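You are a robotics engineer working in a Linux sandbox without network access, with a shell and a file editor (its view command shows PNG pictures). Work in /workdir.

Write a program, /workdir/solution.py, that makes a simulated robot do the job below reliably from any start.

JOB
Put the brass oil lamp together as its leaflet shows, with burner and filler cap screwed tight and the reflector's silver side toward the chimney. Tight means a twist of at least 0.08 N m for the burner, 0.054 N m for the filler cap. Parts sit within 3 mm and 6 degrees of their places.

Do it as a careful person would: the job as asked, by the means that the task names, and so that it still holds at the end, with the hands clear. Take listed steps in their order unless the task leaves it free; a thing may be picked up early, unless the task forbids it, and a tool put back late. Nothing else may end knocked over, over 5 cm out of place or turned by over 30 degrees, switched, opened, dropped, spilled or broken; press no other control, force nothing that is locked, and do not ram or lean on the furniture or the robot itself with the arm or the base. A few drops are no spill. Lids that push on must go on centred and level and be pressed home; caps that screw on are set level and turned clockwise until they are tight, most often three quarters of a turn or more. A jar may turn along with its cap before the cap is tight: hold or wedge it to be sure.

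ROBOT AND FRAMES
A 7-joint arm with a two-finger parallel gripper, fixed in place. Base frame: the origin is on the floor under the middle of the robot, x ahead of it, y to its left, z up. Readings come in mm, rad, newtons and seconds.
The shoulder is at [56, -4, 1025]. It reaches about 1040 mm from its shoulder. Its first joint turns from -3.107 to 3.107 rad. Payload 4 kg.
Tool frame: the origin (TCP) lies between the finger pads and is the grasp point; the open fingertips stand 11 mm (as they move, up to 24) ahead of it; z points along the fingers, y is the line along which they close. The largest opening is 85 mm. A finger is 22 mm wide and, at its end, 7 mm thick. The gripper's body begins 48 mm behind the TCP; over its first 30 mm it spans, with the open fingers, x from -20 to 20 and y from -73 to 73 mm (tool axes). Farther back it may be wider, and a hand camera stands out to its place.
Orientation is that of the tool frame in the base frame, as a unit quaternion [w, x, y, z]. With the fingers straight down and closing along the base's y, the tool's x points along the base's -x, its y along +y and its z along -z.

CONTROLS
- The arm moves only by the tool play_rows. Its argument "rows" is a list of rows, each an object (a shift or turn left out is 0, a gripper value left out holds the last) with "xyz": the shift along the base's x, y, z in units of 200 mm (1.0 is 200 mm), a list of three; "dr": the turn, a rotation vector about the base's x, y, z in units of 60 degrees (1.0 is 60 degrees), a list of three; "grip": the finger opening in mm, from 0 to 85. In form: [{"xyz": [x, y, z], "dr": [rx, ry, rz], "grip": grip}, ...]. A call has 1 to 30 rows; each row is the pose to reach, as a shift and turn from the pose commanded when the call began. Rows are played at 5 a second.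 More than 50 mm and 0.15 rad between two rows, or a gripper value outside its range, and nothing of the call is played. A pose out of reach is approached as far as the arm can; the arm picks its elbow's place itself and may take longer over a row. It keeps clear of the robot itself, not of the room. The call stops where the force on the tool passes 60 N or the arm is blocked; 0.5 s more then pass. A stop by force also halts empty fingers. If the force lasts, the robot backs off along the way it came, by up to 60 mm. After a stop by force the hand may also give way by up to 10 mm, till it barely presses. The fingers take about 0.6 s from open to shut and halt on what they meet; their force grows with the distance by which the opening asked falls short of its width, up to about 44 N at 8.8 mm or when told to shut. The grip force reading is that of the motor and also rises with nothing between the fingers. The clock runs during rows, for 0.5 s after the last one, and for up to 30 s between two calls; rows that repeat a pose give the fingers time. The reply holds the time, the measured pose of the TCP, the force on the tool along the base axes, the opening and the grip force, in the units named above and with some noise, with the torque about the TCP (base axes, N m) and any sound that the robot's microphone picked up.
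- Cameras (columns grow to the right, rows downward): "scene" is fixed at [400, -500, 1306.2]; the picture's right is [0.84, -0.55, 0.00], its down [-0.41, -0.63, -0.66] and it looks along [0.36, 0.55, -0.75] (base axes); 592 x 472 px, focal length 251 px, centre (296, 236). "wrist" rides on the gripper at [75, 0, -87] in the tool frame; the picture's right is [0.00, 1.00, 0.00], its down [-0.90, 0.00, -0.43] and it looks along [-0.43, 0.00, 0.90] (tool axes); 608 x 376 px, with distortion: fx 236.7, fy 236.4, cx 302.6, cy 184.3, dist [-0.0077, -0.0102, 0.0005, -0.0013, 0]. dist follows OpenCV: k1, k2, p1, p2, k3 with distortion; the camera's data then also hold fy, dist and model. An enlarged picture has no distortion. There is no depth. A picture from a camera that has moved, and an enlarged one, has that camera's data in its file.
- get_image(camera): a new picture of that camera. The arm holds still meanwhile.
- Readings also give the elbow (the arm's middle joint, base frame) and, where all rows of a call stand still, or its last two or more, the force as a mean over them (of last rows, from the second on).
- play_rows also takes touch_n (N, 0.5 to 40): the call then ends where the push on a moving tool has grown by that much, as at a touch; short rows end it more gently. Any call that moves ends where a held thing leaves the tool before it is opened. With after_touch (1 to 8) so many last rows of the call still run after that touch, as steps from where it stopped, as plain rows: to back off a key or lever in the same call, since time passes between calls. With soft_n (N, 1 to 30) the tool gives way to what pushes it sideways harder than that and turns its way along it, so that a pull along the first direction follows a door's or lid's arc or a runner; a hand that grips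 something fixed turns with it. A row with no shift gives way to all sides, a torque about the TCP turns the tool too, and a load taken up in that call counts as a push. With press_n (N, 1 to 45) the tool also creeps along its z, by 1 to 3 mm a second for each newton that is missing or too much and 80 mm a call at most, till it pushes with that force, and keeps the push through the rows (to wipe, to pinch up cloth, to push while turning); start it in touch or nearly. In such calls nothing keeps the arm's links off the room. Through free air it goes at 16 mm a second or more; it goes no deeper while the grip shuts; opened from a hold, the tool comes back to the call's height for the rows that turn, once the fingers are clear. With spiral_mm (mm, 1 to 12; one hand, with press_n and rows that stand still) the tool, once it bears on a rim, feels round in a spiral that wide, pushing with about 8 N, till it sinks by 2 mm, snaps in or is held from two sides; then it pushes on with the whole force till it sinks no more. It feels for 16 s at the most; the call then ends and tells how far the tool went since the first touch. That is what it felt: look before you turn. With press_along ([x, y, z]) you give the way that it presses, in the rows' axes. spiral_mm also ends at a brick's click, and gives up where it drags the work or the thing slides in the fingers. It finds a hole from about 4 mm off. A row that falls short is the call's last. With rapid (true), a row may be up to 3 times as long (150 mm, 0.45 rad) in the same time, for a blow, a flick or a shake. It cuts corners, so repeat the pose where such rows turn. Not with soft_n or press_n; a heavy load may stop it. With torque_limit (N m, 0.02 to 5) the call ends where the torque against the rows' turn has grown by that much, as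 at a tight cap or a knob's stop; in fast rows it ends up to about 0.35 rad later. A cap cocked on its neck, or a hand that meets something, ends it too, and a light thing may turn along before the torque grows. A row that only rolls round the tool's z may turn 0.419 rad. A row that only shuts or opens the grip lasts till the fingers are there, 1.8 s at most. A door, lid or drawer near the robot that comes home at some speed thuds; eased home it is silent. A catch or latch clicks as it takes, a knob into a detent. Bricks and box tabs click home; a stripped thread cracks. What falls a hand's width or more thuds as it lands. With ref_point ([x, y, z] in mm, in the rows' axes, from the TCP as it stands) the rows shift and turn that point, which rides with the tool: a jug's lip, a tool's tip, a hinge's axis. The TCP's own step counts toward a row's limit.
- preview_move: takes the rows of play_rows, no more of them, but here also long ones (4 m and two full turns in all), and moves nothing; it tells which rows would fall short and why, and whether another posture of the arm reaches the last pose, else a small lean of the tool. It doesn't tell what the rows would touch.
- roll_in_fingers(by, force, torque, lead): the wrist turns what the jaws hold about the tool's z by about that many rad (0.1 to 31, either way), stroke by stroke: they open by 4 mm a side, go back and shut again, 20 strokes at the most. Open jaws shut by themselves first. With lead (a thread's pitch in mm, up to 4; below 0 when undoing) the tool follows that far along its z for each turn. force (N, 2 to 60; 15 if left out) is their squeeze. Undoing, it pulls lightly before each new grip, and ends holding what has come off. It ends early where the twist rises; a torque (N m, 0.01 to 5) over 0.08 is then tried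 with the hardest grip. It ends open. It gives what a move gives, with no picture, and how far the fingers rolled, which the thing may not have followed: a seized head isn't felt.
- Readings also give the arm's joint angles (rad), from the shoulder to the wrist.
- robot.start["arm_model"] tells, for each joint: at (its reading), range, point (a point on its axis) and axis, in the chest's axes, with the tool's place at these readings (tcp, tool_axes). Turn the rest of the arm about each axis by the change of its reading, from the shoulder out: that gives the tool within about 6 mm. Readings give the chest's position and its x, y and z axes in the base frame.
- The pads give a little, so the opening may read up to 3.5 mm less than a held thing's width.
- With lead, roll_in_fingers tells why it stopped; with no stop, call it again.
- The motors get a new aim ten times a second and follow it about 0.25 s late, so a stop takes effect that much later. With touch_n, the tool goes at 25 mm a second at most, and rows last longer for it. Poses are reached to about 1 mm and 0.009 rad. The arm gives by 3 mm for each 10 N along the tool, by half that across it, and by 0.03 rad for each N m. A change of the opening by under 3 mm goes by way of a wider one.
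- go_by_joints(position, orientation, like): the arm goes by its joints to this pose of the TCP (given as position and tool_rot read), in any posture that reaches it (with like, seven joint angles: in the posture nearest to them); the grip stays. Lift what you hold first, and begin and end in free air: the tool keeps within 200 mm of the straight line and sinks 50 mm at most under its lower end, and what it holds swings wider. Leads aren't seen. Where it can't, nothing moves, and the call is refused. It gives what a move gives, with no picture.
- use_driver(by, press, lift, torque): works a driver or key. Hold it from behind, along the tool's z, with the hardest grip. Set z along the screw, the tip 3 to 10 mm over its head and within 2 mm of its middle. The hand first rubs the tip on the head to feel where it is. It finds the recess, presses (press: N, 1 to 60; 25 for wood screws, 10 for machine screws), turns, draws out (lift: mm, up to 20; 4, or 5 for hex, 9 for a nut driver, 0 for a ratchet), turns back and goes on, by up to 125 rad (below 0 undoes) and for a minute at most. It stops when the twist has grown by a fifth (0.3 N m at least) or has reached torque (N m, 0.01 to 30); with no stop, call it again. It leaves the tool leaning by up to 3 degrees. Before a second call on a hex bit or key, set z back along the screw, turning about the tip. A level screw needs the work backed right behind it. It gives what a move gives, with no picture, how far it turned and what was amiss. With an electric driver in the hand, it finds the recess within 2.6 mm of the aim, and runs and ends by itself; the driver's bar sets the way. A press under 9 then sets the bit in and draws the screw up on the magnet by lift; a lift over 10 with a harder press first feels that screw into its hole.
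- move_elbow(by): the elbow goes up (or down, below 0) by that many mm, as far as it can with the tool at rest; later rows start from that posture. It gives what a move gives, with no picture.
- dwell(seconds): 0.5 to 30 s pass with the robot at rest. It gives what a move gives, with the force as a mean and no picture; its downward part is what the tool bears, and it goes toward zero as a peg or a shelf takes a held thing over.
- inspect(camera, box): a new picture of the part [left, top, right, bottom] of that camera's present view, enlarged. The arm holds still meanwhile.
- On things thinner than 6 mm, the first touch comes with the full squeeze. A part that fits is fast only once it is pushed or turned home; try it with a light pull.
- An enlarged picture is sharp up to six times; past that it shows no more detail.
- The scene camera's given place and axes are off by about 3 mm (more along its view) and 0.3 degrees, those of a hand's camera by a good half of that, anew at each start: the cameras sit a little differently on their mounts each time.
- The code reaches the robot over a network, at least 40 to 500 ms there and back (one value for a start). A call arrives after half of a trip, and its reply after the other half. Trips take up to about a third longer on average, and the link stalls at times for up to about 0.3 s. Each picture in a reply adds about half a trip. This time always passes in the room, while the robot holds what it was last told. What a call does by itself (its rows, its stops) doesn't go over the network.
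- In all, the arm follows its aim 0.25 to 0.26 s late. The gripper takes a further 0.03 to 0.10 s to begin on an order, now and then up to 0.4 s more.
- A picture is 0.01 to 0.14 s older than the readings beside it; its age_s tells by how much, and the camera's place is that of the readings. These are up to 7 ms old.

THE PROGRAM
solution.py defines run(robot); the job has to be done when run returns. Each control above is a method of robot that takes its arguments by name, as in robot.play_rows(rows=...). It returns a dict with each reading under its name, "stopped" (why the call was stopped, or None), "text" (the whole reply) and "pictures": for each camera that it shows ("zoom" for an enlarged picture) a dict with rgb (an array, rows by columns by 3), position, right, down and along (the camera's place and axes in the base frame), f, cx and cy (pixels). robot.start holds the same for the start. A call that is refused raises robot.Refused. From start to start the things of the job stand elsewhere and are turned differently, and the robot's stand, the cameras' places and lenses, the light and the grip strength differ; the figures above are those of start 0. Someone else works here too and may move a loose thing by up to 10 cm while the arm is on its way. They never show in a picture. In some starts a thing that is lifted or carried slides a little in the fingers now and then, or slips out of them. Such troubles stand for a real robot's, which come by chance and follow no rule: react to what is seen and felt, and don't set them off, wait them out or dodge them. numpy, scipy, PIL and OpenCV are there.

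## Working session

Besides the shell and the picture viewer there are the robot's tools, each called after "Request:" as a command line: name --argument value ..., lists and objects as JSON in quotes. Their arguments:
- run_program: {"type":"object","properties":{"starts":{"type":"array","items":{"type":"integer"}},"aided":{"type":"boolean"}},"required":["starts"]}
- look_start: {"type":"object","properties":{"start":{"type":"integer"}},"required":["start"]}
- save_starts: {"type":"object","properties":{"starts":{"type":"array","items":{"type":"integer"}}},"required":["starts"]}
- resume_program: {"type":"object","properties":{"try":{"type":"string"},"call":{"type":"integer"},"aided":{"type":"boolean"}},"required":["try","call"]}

Start 0 reads:
clock: 0.0
position: [459.4, 20.6, 1062.4]
tool_rot: [0.001, 0.001, 1.0, 0.0]
contact_force: [0.9, -0.2, -0.5]
ft_torque: [0.02, -0.04, 0.0]
finger_gap: 85.2
grasp_force: 0.0
joint angles: [-0.798, 0.742, -1.656, 1.527, 0.744, 1.66, 2.334]
elbow: [247.6, -208.6, 1339.8]
chest position: [-0.1, 0.0, 1024.7]
chest axes: [[1.0, -0.0002, 0.0], [0.0002, 1.0, 0.0], [0.0, 0.0, 1.0]]
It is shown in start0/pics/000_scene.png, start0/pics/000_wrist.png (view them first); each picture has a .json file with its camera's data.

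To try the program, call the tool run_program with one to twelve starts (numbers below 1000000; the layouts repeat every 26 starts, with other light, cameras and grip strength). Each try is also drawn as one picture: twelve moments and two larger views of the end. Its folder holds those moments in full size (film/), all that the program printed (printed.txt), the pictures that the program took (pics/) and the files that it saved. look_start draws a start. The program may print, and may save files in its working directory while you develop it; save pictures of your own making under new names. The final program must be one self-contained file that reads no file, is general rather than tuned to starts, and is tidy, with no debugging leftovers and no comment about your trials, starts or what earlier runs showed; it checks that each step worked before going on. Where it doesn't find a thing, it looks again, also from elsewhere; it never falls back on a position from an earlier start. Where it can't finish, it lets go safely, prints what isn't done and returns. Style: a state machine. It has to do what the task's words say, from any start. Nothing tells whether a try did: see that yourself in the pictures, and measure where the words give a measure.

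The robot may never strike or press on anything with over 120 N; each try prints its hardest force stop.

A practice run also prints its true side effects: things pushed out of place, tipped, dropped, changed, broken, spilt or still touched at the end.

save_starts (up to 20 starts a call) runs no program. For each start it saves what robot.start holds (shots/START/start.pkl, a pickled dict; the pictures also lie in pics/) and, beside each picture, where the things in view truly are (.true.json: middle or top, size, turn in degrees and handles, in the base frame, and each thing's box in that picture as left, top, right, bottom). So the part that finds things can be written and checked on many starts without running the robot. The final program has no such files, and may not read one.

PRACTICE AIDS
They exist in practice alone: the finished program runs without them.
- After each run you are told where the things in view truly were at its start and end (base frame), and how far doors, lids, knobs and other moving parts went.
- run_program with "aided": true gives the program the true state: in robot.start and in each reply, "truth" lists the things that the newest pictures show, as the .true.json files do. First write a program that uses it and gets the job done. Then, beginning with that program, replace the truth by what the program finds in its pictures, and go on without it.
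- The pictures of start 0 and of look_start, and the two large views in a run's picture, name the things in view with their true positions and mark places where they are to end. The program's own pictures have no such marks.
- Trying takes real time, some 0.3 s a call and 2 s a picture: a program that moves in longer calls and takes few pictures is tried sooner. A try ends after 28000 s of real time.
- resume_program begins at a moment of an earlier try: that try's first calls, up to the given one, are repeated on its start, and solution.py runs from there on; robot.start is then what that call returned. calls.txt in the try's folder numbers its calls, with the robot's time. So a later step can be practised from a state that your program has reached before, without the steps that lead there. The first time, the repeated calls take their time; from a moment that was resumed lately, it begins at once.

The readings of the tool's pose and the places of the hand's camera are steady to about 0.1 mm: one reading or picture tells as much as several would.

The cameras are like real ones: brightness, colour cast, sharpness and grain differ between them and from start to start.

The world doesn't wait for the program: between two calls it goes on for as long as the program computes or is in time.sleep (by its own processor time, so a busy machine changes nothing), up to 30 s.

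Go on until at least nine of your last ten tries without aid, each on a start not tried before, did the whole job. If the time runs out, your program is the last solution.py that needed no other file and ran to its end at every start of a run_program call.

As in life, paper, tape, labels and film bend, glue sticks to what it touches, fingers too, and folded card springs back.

```bash
cd /workdir; ls -laR . | head -50; cat start0/pics/*.json; nproc; free -g; python3 -V
```

```text
.:
total 16
drwxr-xr-x  4 agent agent 4096 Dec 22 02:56 .
drwxr-xr-x 22 root  root  4096 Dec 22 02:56 ..
drwxr-xr-x  2 agent agent 4096 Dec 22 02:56 pics
drwxr-xr-x  3 agent agent 4096 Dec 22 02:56 start0

./pics:
total 8
drwxr-xr-x 2 agent agent 4096 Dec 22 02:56 .
drwxr-xr-x 4 agent agent 4096 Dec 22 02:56 ..

./start0:
total 12
drwxr-xr-x 3 agent agent 4096 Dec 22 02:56 .
drwxr-xr-x 4 agent agent 4096 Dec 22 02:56 ..
drwxr-xr-x 2 agent agent 4096 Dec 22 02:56 pics

./start0/pics:
total 708
drwxr-xr-x 2 agent agent   4096 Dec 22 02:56 .
drwxr-xr-x 3 agent agent   4096 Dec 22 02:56 ..
-rw-r--r-- 1 agent agent    196 Jan  1  1970 000_scene.json
-rw-r--r-- 1 agent agent 422182 Jan  1  1970 000_scene.png
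-rw-r--r-- 1 agent agent    271 Jan  1  1970 000_wrist.json
-rw-r--r-- 1 agent agent 279957 Jan  1  1970 000_wrist.png
{"position": [400.0, -500.0, 1306.2], "right": [0.8357, -0.5493, 0.0], "down": [-0.4111, -0.6255, -0.6632], "along": [0.3643, 0.5542, -0.7485], "f": 251.3, "cx": 296.0, "cy": 236.0, "age_s": 0.09}{"position": [383.7, 20.9, 1148.5], "right": [0.0025, 1.0, 0.0007], "down": [0.9023, -0.0025, 0.431], "along": [0.431, -0.0004, -0.9023], "f": 236.7, "cx": 302.6, "cy": 184.3, "fy": 236.4, "dist": [-0.0077, -0.0102, 0.0005, -0.0013, 0], "model": "radial", "age_s": 0.045}2
               total        used        free      shared  buff/cache   available
Mem:               3           0           3           0           0           3
Swap:              0           0           0
Python 3.13.15
```

View /workdir/start0/pics/000_scene.png

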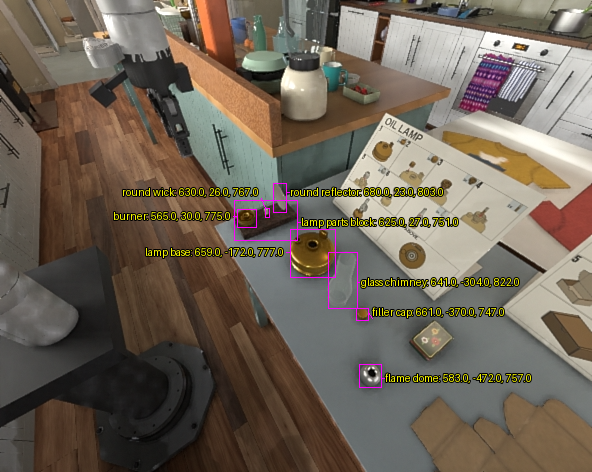

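View /workdir/start0/pics/000_wrist.png

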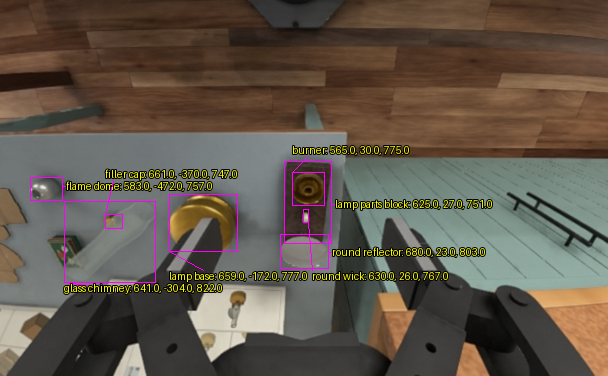

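Request:
save_starts --starts '[0,1,2,3,4,5,6,7,8,9,10,11,12]'

```text
shots/0: start.pkl, pics/000_scene.true.json, pics/000_wrist.true.json
shots/1: start.pkl, pics/000_scene.true.json, pics/000_wrist.true.json
shots/2: start.pkl, pics/000_scene.true.json, pics/000_wrist.true.json
shots/3: start.pkl, pics/000_scene.true.json, pics/000_wrist.true.json
shots/4: start.pkl, pics/000_scene.true.json, pics/000_wrist.true.json
shots/5: start.pkl, pics/000_scene.true.json, pics/000_wrist.true.json
shots/6: start.pkl, pics/000_scene.true.json, pics/000_wrist.true.json
shots/7: start.pkl, pics/000_scene.true.json, pics/000_wrist.true.json
shots/8: start.pkl, pics/000_scene.true.json, pics/000_wrist.true.json
shots/9: start.pkl, pics/000_scene.true.json, pics/000_wrist.true.json
shots/10: start.pkl, pics/000_scene.true.json, pics/000_wrist.true.json
shots/11: start.pkl, pics/000_scene.true.json, pics/000_wrist.true.json
shots/12: start.pkl, pics/000_scene.true.json, pics/000_wrist.true.json
```

```bash
cd /workdir; ls -R shots | head -40; cat shots/0/pics/*.true.json; python3 -c "
import pickle
d=pickle.load(open('shots/0/start.pkl','rb'))
for k,v in d.items():
    if k!='pictures': print(k,':',v)
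print({k:{a:(b if a!='rgb' else b.shape) for a,b in v.items()} for k,v in d['pictures'].items()})
"; pip list 2>/dev/null
```

```text
shots:
0
1
10
11
12
2
3
4
5
6
7
8
9

shots/0:
pics
start.pkl

shots/0/pics:
000_scene.json
000_scene.png
000_scene.true.json
000_wrist.json
000_wrist.png
000_wrist.true.json

shots/1:
pics
start.pkl

shots/1/pics:
000_scene.json
000_scene.png
000_scene.true.json
000_wrist.json
000_wrist.png
000_wrist.true.json

shots/10:
{"time_s": 0.0, "things": [{"name": "lamp base", "centre": [659.0, -172.0, 777.0], "size": [120.0, 120.0, 74.0], "yaw": -73.0, "tilt": 0, "foot_top_z": [740.0, 814.0], "box": [290, 229, 335, 277]}, {"name": "round wick", "centre": [630.0, 26.0, 767.0], "size": [11.0, 11.0, 47.0], "yaw": -94.0, "tilt": 0, "foot_top_z": [744.0, 791.0], "box": [265, 208, 269, 217]}, {"name": "flame dome", "centre": [583.0, -472.0, 757.0], "size": [37.0, 37.0, 34.0], "yaw": 56.0, "tilt": 0, "foot_top_z": [740.0, 774.0], "box": [359, 364, 381, 387]}, {"name": "round reflector", "centre": [680.0, 23.0, 803.0], "size": [84.0, 9.0, 117.0], "yaw": -94.0, "tilt": 2, "foot_top_z": [745.0, 862.0], "box": [273, 183, 286, 212]}, {"name": "glass chimney", "centre": [641.0, -304.0, 822.0], "size": [58.0, 58.0, 165.0], "yaw": -102.0, "tilt": 0, "foot_top_z": [740.0, 905.0], "box": [328, 252, 357, 308]}, {"name": "filler cap", "centre": [661.0, -370.0, 747.0], "size": [25.0, 24.0, 15.0], "yaw": -9.0, "tilt": 0, "foot_top_z": [740.0, 755.0], "box": [356, 308, 368, 320]}, {"name": "burner", "centre": [565.0, 30.0, 775.0], "size": [55.0, 55.0, 45.0], "yaw": -94.0, "tilt": 0, "foot_top_z": [753.0, 798.0], "box": [237, 209, 256, 227]}, {"name": "lamp parts block", "centre": [625.0, 27.0, 751.0], "size": [80.0, 180.0, 22.0], "yaw": -94.0, "tilt": 0, "foot_top_z":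 [740.0, 762.0], "box": [234, 200, 297, 240]}]}{"time_s": 0.0, "things": [{"name": "lamp base", "centre": [659.0, -172.0, 777.0], "size": [120.0, 120.0, 74.0], "yaw": -73.0, "tilt": 0, "foot_top_z": [740.0, 814.0], "box": [169, 194, 237, 251]}, {"name": "round wick", "centre": [630.0, 26.0, 767.0], "size": [11.0, 11.0, 47.0], "yaw": -94.0, "tilt": 0, "foot_top_z": [744.0, 791.0], "box": [303, 209, 308, 222]}, {"name": "flame dome", "centre": [583.0, -472.0, 757.0], "size": [37.0, 37.0, 34.0], "yaw": 56.0, "tilt": 0, "foot_top_z": [740.0, 774.0], "box": [30, 177, 62, 200]}, {"name": "round reflector", "centre": [680.0, 23.0, 803.0], "size": [84.0, 9.0, 117.0], "yaw": -94.0, "tilt": 2, "foot_top_z": [745.0, 862.0], "box": [280, 234, 328, 268]}, {"name": "glass chimney", "centre": [641.0, -304.0, 822.0], "size": [58.0, 58.0, 165.0], "yaw": -102.0, "tilt": 0, "foot_top_z": [740.0, 905.0], "box": [64, 201, 155, 282]}, {"name": "filler cap", "centre": [661.0, -370.0, 747.0], "size": [25.0, 24.0, 15.0], "yaw": -9.0, "tilt": 0, "foot_top_z": [740.0, 755.0], "box": [105, 214, 122, 228]}, {"name": "burner", "centre": [565.0, 30.0, 775.0], "size": [55.0, 55.0, 45.0], "yaw": -94.0, "tilt": 0, "foot_top_z": [753.0, 798.0], "box": [292, 172, 324, 205]}, {"name": "lamp parts block", "centre": [625.0, 27.0, 751.0], "size": [80.0, 180.0, 22.0], "yaw": -94.0, "tilt": 0, "foot_top_z": [740.0, 762.0], "box": [284, 161, 331, 243]}]}stopped : None
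text : clock: 0.0
position: [459.4, 20.6, 1062.4]
tool_rot: [0.001, 0.001, 1.0, 0.0]
contact_force: [0.9, -0.2, -0.5]
ft_torque: [0.02, -0.04, 0.0]
finger_gap: 85.2
grasp_force: 0.0
joint angles: [-0.798, 0.742, -1.656, 1.527, 0.744, 1.66, 2.334]
elbow: [247.6, -208.6, 1339.8]
chest position: [-0.1, 0.0, 1024.7]
chest axes: [[1.0, -0.0002, 0.0], [0.0002, 1.0, 0.0], [0.0, 0.0, 1.0]]
clock : 0.0
position : [459.4, 20.6, 1062.4]
tool_rot : [0.001, 0.001, 1.0, 0.0]
contact_force : [0.9, -0.2, -0.5]
ft_torque : [0.02, -0.04, 0.0]
finger_gap : 85.2
grasp_force : 0.0
joint angles : [-0.798, 0.742, -1.656, 1.527, 0.744, 1.66, 2.334]
elbow : [247.6, -208.6, 1339.8]
chest position : [-0.1, 0.0, 1024.7]
chest axes : [[1.0, -0.0002, 0.0], [0.0002, 1.0, 0.0], [0.0, 0.0, 1.0]]
arm_model : {'at': [-0.79727, 0.74194, -1.65632, 1.52681, 0.74281, 1.66016, 2.33385], 'range': [[-3.05433, 3.05433], [-2.19911, 2.19911], [-3.05433, 3.05433], [0.03491, 2.53073], [-3.05433, 3.05433], [-2.04204, 2.04204], [-3.05433, 3.05433]], 'point': [[60.0, 0.0, -128.4], [56.2, -3.8, 0.0], [150.9, -109.9, 155.1], [246.6, -208.7, 314.5], [386.5, -55.8, 337.5], [459.4, 20.5, 347.1], [459.4, 20.6, 179.6]], 'axis': [[0.0, 0.0, 1.0], [0.7155, 0.6986, 0.0], [-0.4721, 0.4835, -0.7371], [-0.5742, 0.4658, 0.6733], [-0.689, -0.7191, -0.0901], [-0.722, 0.6919, -0.0004], [-0.0009, -0.0003, 1.0]], 'slides': [False, False, False, False, False, False, False], 'tcp': [459.5, 20.7, 37.6], 'tool_axes': [[-1.0, 0.001, -0.0009], [0.001, 1.0, 0.0003], [0.0009, 0.0003, -1.0]]}
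{'scene': {'position': array([ 400. , -500. , 1306.2]), 'right': array([ 0.8357, -0.5493,  0.    ]), 'down': array([-0.4111, -0.6255, -0.6632]), 'along': array([ 0.3643,  0.5542, -0.7485]), 'f': 251.3, 'cx': 296.0, 'cy': 236.0, 'age_s': 0.09, 'rgb': (472, 592, 3)}, 'wrist': {'position': array([ 383.7,   20.9, 1148.5]), 'right': array([2.5e-03, 1.0e+00, 7.0e-04]), 'down': array([ 0.9023, -0.0025,  0.431 ]), 'along': array([ 4.310e-01, -4.000e-04, -9.023e-01]), 'f': 236.7, 'cx': 302.6, 'cy': 184.3, 'fy': 236.4, 'dist': array([-0.0077, -0.0102,  0.0005, -0.0013,  0.    ]), 'model': 'radial', 'age_s': 0.045, 'rgb': (376, 608, 3)}}
```

Request:
save_starts --starts '[13,14,15,16,17,18,19,20,21,22,23,24,25]'

```text
shots/13: start.pkl, pics/000_scene.true.json, pics/000_wrist.true.json
shots/14: start.pkl, pics/000_scene.true.json, pics/000_wrist.true.json
shots/15: start.pkl, pics/000_scene.true.json, pics/000_wrist.true.json
shots/16: start.pkl, pics/000_scene.true.json, pics/000_wrist.true.json
shots/17: start.pkl, pics/000_scene.true.json, pics/000_wrist.true.json
shots/18: start.pkl, pics/000_scene.true.json, pics/000_wrist.true.json
shots/19: start.pkl, pics/000_scene.true.json, pics/000_wrist.true.json
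shots/20: start.pkl, pics/000_scene.true.json, pics/000_wrist.true.json
shots/21: start.pkl, pics/000_scene.true.json, pics/000_wrist.true.json
shots/22: start.pkl, pics/000_scene.true.json, pics/000_wrist.true.json
shots/23: start.pkl, pics/000_scene.true.json, pics/000_wrist.true.json
shots/24: start.pkl, pics/000_scene.true.json, pics/000_wrist.true.json
shots/25: start.pkl, pics/000_scene.true.json, pics/000_wrist.true.json
```

```bash
cd /workdir; cat > solution.py <<'E'
import numpy as np
from PIL import Image
def run(robot):
    def sv(r,n):
        for k,p in r['pictures'].items():
            Image.fromarray(p['rgb']).save(f'{n}_{k}.png')
            print(n,k,p['rgb'].shape,{a:b for a,b in p.items() if a!='rgb'})
    sv(robot.inspect(camera='scene',box=[330,105,560,305]),'leaf')
    sv(robot.inspect(camera='scene',box=[350,105,450,205]),'leaf1')
    sv(robot.inspect(camera='scene',box=[420,135,540,245]),'leaf2')
    sv(robot.inspect(camera='scene',box=[335,175,475,300]),'leaf3')
    sv(robot.inspect(camera='scene',box=[225,170,315,250]),'block')
    sv(robot.inspect(camera='scene',box=[280,220,380,325]),'base')
    sv(robot.inspect(camera='wrist',box=[250,150,370,280]),'wblock')
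    print(dir(robot))
E
python3 - <<'E'
import json,pickle
for s in range(26):
    d=pickle.load(open(f'/workdir/shots/{s}/start.pkl','rb'))
    print(s,d['position'],d['tool_rot'],d['chest position'],d['pictures']['scene']['position'],d['pictures']['scene']['along'],d['pictures']['scene']['f'],d['pictures']['wrist']['f'])
    t=json.load(open(f'/workdir/shots/{s}/pics/000_scene.true.json'))
    for th in t['things']: print('    ',th['name'],th['centre'],th['size'],th['yaw'],th['tilt'],th['foot_top_z'])
E
```

```text
0 [459.4, 20.6, 1062.4] [0.001, 0.001, 1.0, 0.0] [-0.1, 0.0, 1024.7] [ 400.  -500.  1306.2] [ 0.3643  0.5542 -0.7485] 251.3 236.7
     lamp base [659.0, -172.0, 777.0] [120.0, 120.0, 74.0] -73.0 0 [740.0, 814.0]
     round wick [630.0, 26.0, 767.0] [11.0, 11.0, 47.0] -94.0 0 [744.0, 791.0]
     flame dome [583.0, -472.0, 757.0] [37.0, 37.0, 34.0] 56.0 0 [740.0, 774.0]
     round reflector [680.0, 23.0, 803.0] [84.0, 9.0, 117.0] -94.0 2 [745.0, 862.0]
     glass chimney [641.0, -304.0, 822.0] [58.0, 58.0, 165.0] -102.0 0 [740.0, 905.0]
     filler cap [661.0, -370.0, 747.0] [25.0, 24.0, 15.0] -9.0 0 [740.0, 755.0]
     burner [565.0, 30.0, 775.0] [55.0, 55.0, 45.0] -94.0 0 [753.0, 798.0]
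     lamp parts block [625.0, 27.0, 751.0] [80.0, 180.0, 22.0] -94.0 0 [740.0, 762.0]
1 [460.4, -288.5, 1042.7] [0.0, 0.0, 1.0, 0.0] [0.0, 0.1, 1024.8] [ 220.   650.  1467.2] [ 0.3737 -0.8702 -0.3211] 256.1 236.7
     lamp base [636.0, -9.0, 777.0] [120.0, 120.0, 74.0] -87.0 0 [740.0, 814.0]
     round wick [643.0, 147.0, 767.0] [11.0, 11.0, 47.0] -96.0 0 [744.0, 791.0]
     flame dome [484.0, -236.0, 757.0] [37.0, 37.0, 34.0] 66.0 0 [740.0, 774.0]
     round reflector [693.0, 142.0, 803.0] [84.0, 9.0, 117.0] -96.0 2 [745.0, 862.0]
     glass chimney [692.0, -127.0, 822.0] [58.0, 58.0, 165.0] -95.0 0 [740.0, 905.0]
     filler cap [594.0, -225.0, 747.0] [25.0, 24.0, 15.0] 46.0 0 [740.0, 755.0]
     burner [484.0, -18.0, 762.0] [55.0, 55.0, 45.0] 108.0 0 [740.0, 785.0]Traceback (most recent call last):
  File "<stdin>", line 6, in <module>
KeyError: 'size'
```

```bash
cd /workdir; python3 - <<'E'
import json,pickle
for s in range(26):
    d=pickle.load(open(f'/workdir/shots/{s}/start.pkl','rb'))
    print(s,d['position'],d['tool_rot'],d['chest position'],d['pictures']['scene']['position'],d['pictures']['scene']['along'],d['pictures']['scene']['f'],d['pictures']['wrist']['f'],d['pictures']['scene']['rgb'].shape,d['pictures']['wrist']['rgb'].shape)
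    t=json.load(open(f'/workdir/shots/{s}/pics/000_scene.true.json'))
    print('   ',' | '.join(f"{th['name'].split()[-1]} {[int(v) for v in th['centre']] if 'centre' in th else th} {th.get('yaw')}" for th in t['things']))
E
```

```text
0 [459.4, 20.6, 1062.4] [0.001, 0.001, 1.0, 0.0] [-0.1, 0.0, 1024.7] [ 400.  -500.  1306.2] [ 0.3643  0.5542 -0.7485] 251.3 236.7 (472, 592, 3) (376, 608, 3)
    base [659, -172, 777] -73.0 | wick [630, 26, 767] -94.0 | dome [583, -472, 757] 56.0 | reflector [680, 23, 803] -94.0 | chimney [641, -304, 822] -102.0 | cap [661, -370, 747] -9.0 | burner [565, 30, 775] -94.0 | block [625, 27, 751] -94.0
1 [460.4, -288.5, 1042.7] [0.0, 0.0, 1.0, 0.0] [0.0, 0.1, 1024.8] [ 220.   650.  1467.2] [ 0.3737 -0.8702 -0.3211] 256.1 236.7 (472, 592, 3) (376, 608, 3)
    base [636, -9, 777] -87.0 | wick [643, 147, 767] -96.0 | dome [484, -236, 757] 66.0 | reflector [693, 142, 803] -96.0 | chimney [692, -127, 822] -95.0 | cap [594, -225, 747] 46.0 | burner [484, -18, 762] 108.0 | wall [580, -394, 741] None | ear [511, -455, 741] None | top [580, -420, 741] None | wall [580, -448, 741] None | tin [690, -295, 751] 0.0 | ear [649, -456, 741] None | wall [510, -550, 741] None | mailer [580, -550, 741] -90.0 | wing [720, -466, 741] None
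2 [459.0, 29.2, 1072.7] [0.0, 0.001, 1.0, 0.0] [0.0, 0.0, 1024.8] [ 220.  -500.  1307.2] [ 0.6694  0.5435 -0.5064] 235.3 236.7 (472, 592, 3) (376, 608, 3)
    base [674, -223, 777] -130.0 | wick [652, 57, 767] -93.0 | dome [633, -93, 757] -78.0 | reflector [703, 54, 803] -93.0 | chimney [524, -257, 822] 111.0 | cap [492, -45, 747] 110.0 | burner [542, -65, 762] 146.0 | block [647, 57, 751] -93.0
3 [457.2, -237.1, 1046.6] [0.0, 0.0, 1.0, 0.0] [-0.0, -0.0, 1024.9] [ 220.   500.  1467.2] [ 0.4141 -0.5766 -0.7044] 242.5 236.7 (472, 592, 3) (376, 608, 3)
    base [708, -51, 777] -89.0 | wick [579, 90, 767] -101.0 | dome [589, -12, 757] 73.0 | reflector [628, 81, 803] -101.0 | chimney [666, -221, 822] -124.0 | cap [666, -335, 747] 112.0 | burner [731, 67, 762] -95.0 | tin [690, -395, 751] 0.0 | wall [580, -494, 741] None | top [580, -520, 741] None | ear [511, -555, 741] None
4 [456.2, 55.7, 1078.1] [0.0, 0.0, 1.0, 0.0] [0.2, -0.1, 1024.8] [ 400.   650.  1307.2] [-0.0497 -0.8545 -0.517 ] 291.7 236.7 (472, 592, 3) (376, 608, 3)
    base [678, -66, 777] 12.0 | wick [610, 118, 767] -68.0 | dome [563, -25, 757] 86.0 | reflector [657, 137, 803] -68.0 | chimney [593, -203, 822] -132.0 | cap [480, -344, 747] 77.0 | burner [493, -175, 762] 89.0 | block [605, 116, 751] -68.0
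5 [490.4, 142.0, 1059.1] [0.0, 0.0, 1.0, 0.0] [0.0, -0.1, 1024.9] [ 220.  -500.  1307.2] [ 0.2354  0.7789 -0.5813] 274.6 236.7 (472, 592, 3) (376, 608, 3)
    base [535, 57, 777] 126.0 | wick [521, 211, 767] -83.0 | dome [534, -190, 757] -2.0 | reflector [571, 217, 803] -83.0 | chimney [648, -125, 822] 131.0 | cap [528, -65, 747] -64.0 | burner [441, -136, 762] 93.0 | block [516, 210, 751] -83.0 | leaflet [845, -11, 873] -101.0
6 [458.4, -40.6, 1057.2] [0.001, 0.001, 1.0, 0.0] [-0.2, 0.1, 1024.9] [  50.   500.  1307.2] [ 0.2911 -0.7955 -0.5315] 292.5 236.7 (472, 592, 3) (376, 608, 3)
    base [619, -30, 777] -167.0 | wick [624, 118, 767] -102.0 | dome [731, 10, 757] -93.0 | reflector [673, 108, 803] -102.0 | chimney [754, -170, 822] 61.0 | cap [552, -237, 747] 28.0 | burner [779, -71, 762] 23.0 | block [619, 119, 751] -102.0
7 [409.3, 130.7, 1059.5] [0.0, 0.0, 1.0, 0.0] [-0.1, 0.1, 1024.6] [ 400.  -650.  1307.2] [ 0.3711  0.6762 -0.6364] 238.1 236.7 (472, 592, 3) (376, 608, 3)
    base [643, -183, 777] -149.0 | wick [618, 106, 767] -106.0 | dome [609, -29, 757] 100.0 | reflector [667, 92, 803] -106.0 | chimney [447, -66, 822] 82.0 | cap [523, -64, 747] 11.0 | burner [537, 51, 760] -79.0 | block [613, 107, 751] -106.0
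8 [333.8, -316.4, 1056.8] [0.0, 0.0, 1.0, 0.0] [-0.0, -0.1, 1024.7] [  50.   500.  1467.3] [ 0.4481 -0.5053 -0.7375] 236.0 236.7 (472, 592, 3) (376, 608, 3)
    base [683, -118, 777] -121.0 | wick [619, 73, 767] -83.0 | dome [655, -300, 757] 118.0 | reflector [669, 79, 803] -83.0 | chimney [746, -338, 822] -147.0 | cap [538, -41, 747] 67.0 | burner [525, -185, 762] -94.0
9 [483.7, -145.4, 1016.5] [0.0, 0.0, 1.0, 0.0] [0.0, 0.0, 1024.8] [ 220.   650.  1467.3] [ 0.0954 -0.8735 -0.4774] 293.5 236.7 (472, 592, 3) (376, 608, 3)
    base [745, -89, 777] -112.0 | wick [664, 174, 767] -88.0 | dome [700, 62, 757] -121.0 | reflector [714, 176, 803] -88.0 | chimney [572, -108, 822] -2.0 | cap [593, -336, 747] -30.0 | burner [565, 55, 762] 120.0 | tin [740, -345, 751] 0.0 | wall [630, -444, 741] None
10 [459.8, 16.7, 1048.0] [0.0, 0.001, 1.0, 0.0] [-0.1, -0.0, 1024.9] [ 220.   650.  1467.2] [-0.0033 -0.7689 -0.6393] 249.1 236.7 (472, 592, 3) (376, 608, 3)
    base [734, 0, 777] -84.0 | wick [660, 125, 767] -88.0 | dome [720, -130, 757] -63.0 | reflector [710, 127, 803] -88.0 | chimney [627, -136, 822] 161.0 | burner [782, 159, 762] -87.0 | block [655, 125, 751] -88.0
11 [449.4, 96.9, 1093.3] [0.0, 0.0, 1.0, 0.0] [-0.1, -0.1, 1024.7] [ 220.  -500.  1467.3] [ 0.3851  0.5652 -0.7296] 284.7 236.7 (472, 592, 3) (376, 608, 3)
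    base [712, -86, 777] -148.0 | wick [611, 114, 767] -93.0 | dome [564, -161, 757] 83.0 | reflector [661, 111, 803] -93.0 | chimney [575, -404, 822] -91.0 | cap [519, 34, 747] -18.0 | burner [501, -28, 762] -8.0 | block [606, 114, 751] -93.0
12 [397.2, 231.6, 1109.1] [0.0, 0.0, 1.0, 0.0] [0.1, 0.1, 1024.7] [ 400.  -500.  1307.2] [ 0.1616  0.7132 -0.6821] 222.0 236.7 (472, 592, 3) (376, 608, 3)
    base [690, -125, 777] -177.0 | wick [553, 18, 767] -101.0 | dome [548, -200, 757] 154.0 | reflector [602, 8, 803] -101.0 | chimney [593, -403, 822] -137.0 | cap [617, -228, 747] -14.0 | burner [699, 41, 762] 90.0 | block [548, 18, 751] -101.0
13 [439.8, 134.5, 1043.9] [0.0, 0.0, 1.0, 0.0] [0.0, -0.1, 1024.8] [ 400.   500.  1467.3] [-0.2481 -0.5723 -0.7816] 222.7 236.7 (472, 592, 3) (376, 608, 3)
    base [582, -42, 777] -12.0 | wick [655, 107, 767] -76.0 | dome [699, -63, 757] -159.0 | reflector [704, 120, 803] -76.0 | chimney [735, -157, 822] 128.0 | cap [568, -162, 747] -89.0 | burner [560, 165, 760] 32.0 | block [650, 106, 751] -76.0
14 [410.4, -122.4, 1103.1] [0.0, 0.0, 1.0, 0.0] [-0.0, 0.1, 1024.7] [ 400.  -500.  1467.2] [-0.1844  0.4442 -0.8768] 265.4 236.7 (472, 592, 3) (376, 608, 3)
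    base [718, 12, 777] -152.0 | wick [680, 194, 767] -119.0 | dome [594, -222, 757] -128.0 | reflector [724, 170, 803] -119.0 | chimney [560, -59, 822] -162.0 | cap [661, -277, 747] 169.0 | burner [573, 175, 762] -172.0
15 [340.4, -376.3, 1041.1] [0.0, 0.0, 1.0, -0.001] [0.1, -0.1, 1024.7] [ 400.   500.  1307.2] [ 0.0124 -0.8606 -0.5092] 229.6 236.7 (472, 592, 3) (376, 608, 3)
    base [544, -12, 777] -83.0 | wick [502, 168, 767] -91.0 | dome [676, -119, 757] -105.0 | reflector [552, 167, 803] -91.0 | chimney [622, -253, 822] 127.0 | cap [598, -144, 747] -145.0 | burner [654, 152, 762] -128.0 | ear [461, -505, 741] None | wall [530, -444, 741] None | top [530, -470, 741] None | wall [530, -498, 741] None | wall [460, -600, 741] None | ear [599, -505, 741] None | tin [640, -345, 751] 0.0 | mailer [530, -600, 741] -90.0
16 [471.7, -141.1, 1013.8] [0.0, 0.0, 1.0, 0.0] [0.1, 0.1, 1024.9] [  50.  -650.  1307.3] [ 0.8137  0.4338 -0.3869] 224.6 236.7 (472, 592, 3) (376, 608, 3)
    base [683, 105, 777] -175.0 | wick [511, 179, 767] -87.0 | dome [535, 77, 757] 74.0 | reflector [562, 181, 803] -87.0 | chimney [447, -196, 822] 115.0 | cap [521, -359, 747] -87.0 | burner [418, -65, 762] -48.0 | tin [640, -345, 751] 0.0 | wall [530, -444, 741] None | block [506, 179, 751] -87.0 | top [530, -470, 741] None
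17 [482.0, 250.8, 1005.3] [0.0, 0.0, 1.0, 0.0] [-0.1, -0.0, 1024.9] [ 220.  -650.  1307.3] [ 0.5306  0.7137 -0.4573] 264.6 236.7 (472, 592, 3) (376, 608, 3)
    base [695, -83, 777] 180.0 | wick [629, 80, 767] -94.0 | dome [463, -119, 757] -1.0 | reflector [679, 77, 803] -94.0 | chimney [672, -258, 822] 9.0 | cap [478, -251, 747] 152.0 | burner [477, 11, 762] 63.0 | block [624, 81, 751] -94.0
18 [554.1, -16.0, 1015.9] [0.0, 0.0, 1.0, 0.0] [-0.1, 0.0, 1024.7] [ 400.  -500.  1467.2] [ 0.0805  0.2884 -0.9541] 206.5 236.7 (472, 592, 3) (376, 608, 3)
    base [674, -108, 777] 49.0 | wick [623, 79, 767] -85.0 | dome [720, -293, 757] -122.0 | reflector [673, 84, 803] -85.0 | chimney [501, -439, 822] 150.0 | cap [591, -313, 747] 105.0 | burner [744, 58, 762] -75.0 | block [618, 79, 751] -85.0 | leaflet [935, -168, 873] -83.0
19 [391.9, 240.7, 1108.8] [0.0, 0.0, 1.0, 0.0] [0.1, -0.2, 1024.7] [ 400.  -500.  1467.2] [-0.2003  0.6088 -0.7676] 245.3 236.7 (472, 592, 3) (376, 608, 3)
    base [517, -134, 777] 178.0 | wick [538, 72, 767] -97.0 | dome [541, -24, 757] 143.0 | reflector [588, 66, 803] -97.0 | chimney [647, -201, 822] -68.0 | cap [512, -387, 747] 93.0 | burner [686, -79, 762] -149.0 | block [533, 72, 751] -97.0
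20 [479.7, 7.2, 1046.7] [0.001, 0.0, 1.0, 0.0] [-0.2, -0.1, 1024.9] [  50.  -650.  1467.3] [ 0.7361  0.4729 -0.4843] 292.5 236.7 (472, 592, 3) (376, 608, 3)
    base [658, -99, 777] -130.0 | wick [591, 84, 767] -68.0 | dome [702, -241, 757] -128.0 | reflector [638, 103, 803] -68.0 | chimney [507, -280, 822] -179.0 | cap [691, -334, 747] -103.0 | burner [499, 116, 762] 22.0 | block [587, 83, 751] -68.0
21 [449.4, 97.2, 1109.0] [0.0, 0.0, 1.0, 0.0] [-0.0, 0.0, 1024.9] [ 220.  -650.  1467.2] [ 0.7157  0.2842 -0.638 ] 238.1 236.7 (472, 592, 3) (376, 608, 3)
    base [640, -193, 777] -4.0 | wick [584, -44, 767] -104.0 | dome [499, -370, 757] 136.0 | reflector [633, -56, 803] -104.0 | chimney [517, -282, 822] -54.0 | cap [710, -30, 747] -75.0 | burner [484, -153, 762] -2.0 | block [580, -42, 751] -104.0
22 [431.7, 158.3, 1086.9] [0.0, 0.0, 1.0, 0.0] [0.1, 0.1, 1024.9] [ 400.  -650.  1307.2] [-0.2358  0.7097 -0.6638] 251.2 236.7 (472, 592, 3) (376, 608, 3)
    base [616, -192, 777] 157.0 | wick [630, 25, 767] -59.0 | dome [685, -319, 757] -12.0 | reflector [673, 51, 803] -59.0 | chimney [565, -394, 822] -55.0 | cap [481, -393, 747] -13.0 | burner [461, -99, 762] -47.0 | block [626, 22, 751] -59.0
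23 [446.8, 108.7, 1108.8] [0.0, 0.0, 1.0, 0.0] [-0.0, 0.1, 1024.6] [ 400.  -500.  1467.2] [ 0.1932  0.6293 -0.7528] 298.1 236.7 (472, 592, 3) (376, 608, 3)
    base [588, -58, 777] 10.0 | wick [615, 104, 767] -67.0 | dome [428, -249, 757] -13.0 | reflector [661, 124, 803] -67.0 | chimney [445, -27, 822] -61.0 | cap [686, -164, 747] -43.0 | burner [469, -144, 762] -162.0 | block [610, 102, 751] -67.0
24 [441.4, 128.4, 1010.1] [0.0, 0.0, 1.0, 0.0] [0.0, 0.1, 1024.7] [ 220.   650.  1307.2] [ 0.4176 -0.8282 -0.3737] 245.2 236.7 (472, 592, 3) (376, 608, 3)
    base [642, -140, 777] 99.0 | wick [571, 102, 767] -88.0 | dome [637, -30, 757] -150.0 | reflector [622, 104, 803] -88.0 | chimney [502, -368, 822] 150.0 | cap [599, -298, 747] 70.0 | burner [482, -228, 762] -154.0 | block [566, 101, 751] -88.0
25 [437.3, 268.3, 1065.1] [0.0, 0.0, 1.0, 0.0] [-0.0, 0.1, 1024.8] [ 220.  -650.  1467.2] [ 0.5392  0.5746 -0.6156] 268.2 236.7 (472, 592, 3) (376, 608, 3)
    base [563, -122, 777] -25.0 | wick [604, 52, 767] -80.0 | dome [715, -167, 757] -40.0 | reflector [653, 61, 803] -80.0 | chimney [614, -393, 822] 43.0 | cap [755, -243, 747] 52.0 | burner [743, 34, 762] -108.0 | block [599, 51, 751] -80.0
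```

Request:
run_program --starts '[0]'

```text
start 0: the program ran to its end; ended at 3 s after 7 calls; force stops 0; side effects: none; picture: runs/003_start0/film.png
truly, at the start (base frame, mm): lamp base middle [659.0, -172.0, 777.0], turned -73.0 degrees; round wick middle [630.0, 26.0, 767.0], turned -94.0 degrees; flame dome middle [583.0, -472.0, 757.0], turned 56.0 degrees; round reflector middle [680.0, 23.0, 803.0], turned -94.0 degrees; glass chimney middle [641.0, -304.0, 822.0], turned -102.0 degrees; filler cap middle [661.0, -370.0, 747.0], turned -9.0 degrees; burner middle [565.0, 30.0, 775.0], turned -94.0 degrees; lamp parts block middle [625.0, 27.0, 751.0], turned -94.0 degrees
truly, at the end (base frame, mm): lamp base middle [659.0, -172.0, 777.0], turned -73.0 degrees; round wick middle [630.0, 26.0, 767.0], turned -94.0 degrees; flame dome middle [583.0, -472.0, 757.0], turned 56.0 degrees; round reflector middle [680.0, 23.0, 803.0], turned -94.0 degrees; glass chimney middle [641.0, -304.0, 822.0], turned -102.0 degrees; filler cap middle [661.0, -370.0, 747.0], turned -9.0 degrees; burner middle [565.0, 30.0, 775.0], turned -94.0 degrees; lamp parts block middle [625.0, 27.0, 751.0], turned -94.0 degrees
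leaf zoom (472, 592, 3) {'position': array([ 400. , -500. , 1306.2]), 'right': array([ 0.8357, -0.5493,  0.    ]), 'down': array([-0.4111, -0.6255, -0.6632]), 'along': array([ 0.3643,  0.5542, -0.7485]), 'f': 593.0, 'cx': -55.6, 'cy': 309.2, 'age_s': 0.07}
leaf1 zoom (472, 592, 3) {'position': array([ 400. , -500. , 1306.2]), 'right': array([ 0.8357, -0.5493,  0.    ]), 'down': array([-0.4111, -0.6255, -0.6632]), 'along': array([ 0.3643,  0.5542, -0.7485]), 'f': 1186.1, 'cx': -194.9, 'cy': 618.3, 'age_s': 0.112}
leaf2 zoom (472, 592, 3) {'position': array([ 400. , -500. , 1306.2]), 'right': array([ 0.8357, -0.5493,  0.    ]), 'down': array([-0.4111, -0.6255, -0.6632]), 'along': array([ 0.3643,  0.5542, -0.7485]), 'f': 1078.2, 'cx': -493.5, 'cy': 433.4, 'age_s': 0.114}
leaf3 zoom (472, 592, 3) {'position': array([ 400. , -500. , 1306.2]), 'right': array([ 0.8357, -0.5493,  0.    ]), 'down': array([-0.4111, -0.6255, -0.6632]), 'along': array([ 0.3643,  0.5542, -0.7485]), 'f': 948.9, 'cx': -115.6, 'cy': 230.3, 'age_s': 0.079}
block zoom (472, 592, 3) {'position': array([ 400. , -500. , 1306.2]), 'right': array([ 0.8357, -0.5493,  0.    ]), 'down': array([-0.4111, -0.6255, -0.6632]), 'along': array([ 0.3643,  0.5542, -0.7485]), 'f': 1482.6, 'cx': 449.4, 'cy': 389.4, 'age_s': 0.101}
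base zoom (472, 592, 3) {'position': array([ 400. , -500. , 1306.2]), 'right': array([ 0.8357, -0.5493,  0.    ]), 'down': array([-0.4111, -0.6255, -0.6632]), 'along': array([ 0.3643,  0.5542, -0.7485]), 'f': 1129.6, 'cx': 143.2, 'cy': 71.9, 'age_s': 0.066}
wblock zoom (378, 608, 3) {'position': array([ 383.7,   20.9, 1148.5]), 'right': array([2.2e-03, 1.0e+00, 7.0e-04]), 'down': array([ 0.9023, -0.0023,  0.4311]), 'along': array([ 4.311e-01, -3.000e-04, -9.023e-01]), 'f': 684.9, 'cx': 282.0, 'cy': 99.5, 'age_s': 0.029}
['Refused', '__class__', '__delattr__', '__dict__', '__dir__', '__doc__', '__eq__', '__firstlineno__', '__format__', '__ge__', '__getattr__', '__getattribute__', '__getstate__', '__gt__', '__hash__', '__init__', '__init_subclass__', '__le__', '__lt__', '__module__', '__ne__', '__new__', '__reduce__', '__reduce_ex__', '__repr__', '__setattr__', '__sizeof__', '__static_attributes__', '__str__', '__subclasshook__', '__weakref__', '_answer', '_n', 'start']
```

```bash
cd /workdir; ls -R runs/003_start0 | head -50; cat runs/003_start0/calls.txt
```

```text
runs/003_start0:
base_zoom.png
block_zoom.png
calls.txt
film
film.png
leaf1_zoom.png
leaf2_zoom.png
leaf3_zoom.png
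leaf_zoom.png
pics
printed.txt
solution.py
wblock_zoom.png

runs/003_start0/film:
00_0s.png
01_0s.png
02_0s.png
03_0s.png
04_0s.png
05_0s.png
06_3s.png
07_3s.png
08_3s.png
09_3s.png
10_3s.png
11_3s.png

runs/003_start0/pics:
000_scene.json
000_scene.png
000_wrist.json
000_wrist.png
001_zoom.json
001_zoom.png
002_zoom.json
002_zoom.png
003_zoom.json
003_zoom.png
004_zoom.json
004_zoom.png
005_zoom.json
005_zoom.png
006_zoom.json
006_zoom.png
007_zoom.json
007_zoom.png
1 0.2 s inspect
2 0.7 s inspect
3 1.2 s inspect
4 1.7 s inspect
5 2.1 s inspect
6 2.6 s inspect
7 3.2 s inspect
```

View /workdir/runs/003_start0/film.png

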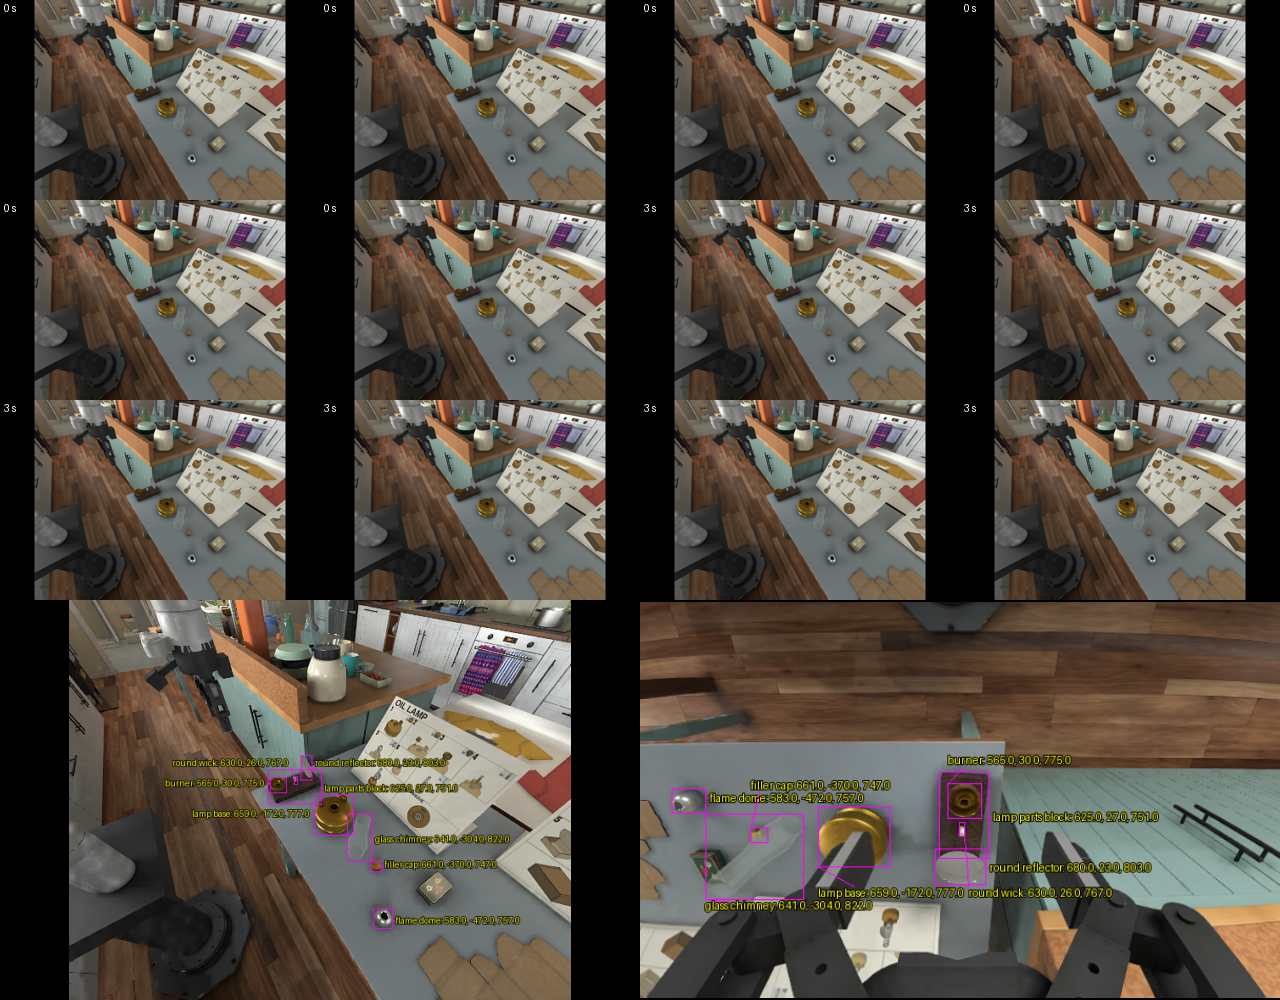

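View /workdir/runs/003_start0/leaf_zoom.png

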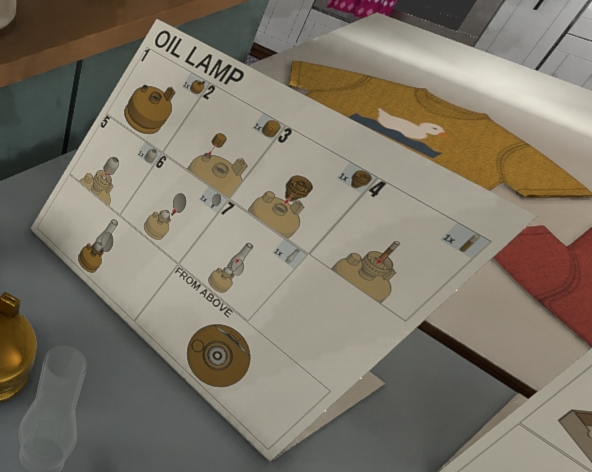

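```bash
cd /workdir; cat > mont.py <<'E'
import sys
from PIL import Image, ImageDraw
def mont(files,out,cols=2,scale=1.0,label=True):
    ims=[Image.open(f).convert('RGB') for f in files]
    ims=[i.resize((int(i.width*scale),int(i.height*scale)),Image.LANCZOS) for i in ims]
    w=max(i.width for i in ims);h=max(i.height for i in ims)
    rows=(len(ims)+cols-1)//cols
    M=Image.new('RGB',(w*cols,h*rows))
    for k,i in enumerate(ims):
        if label: ImageDraw.Draw(i).text((3,3),'/'.join(files[k].split('/')[-3:]),fill=(255,255,0))
        M.paste(i,((k%cols)*w,(k//cols)*h))
    M.save(out)
if __name__=='__main__':
    mont(sys.argv[4:],sys.argv[1],int(sys.argv[2]),float(sys.argv[3]))
E
python3 mont.py m.png 3 1 runs/003_start0/{leaf1,leaf2,leaf3,block,base,wblock}_zoom.png
```

```text
(no output)
```

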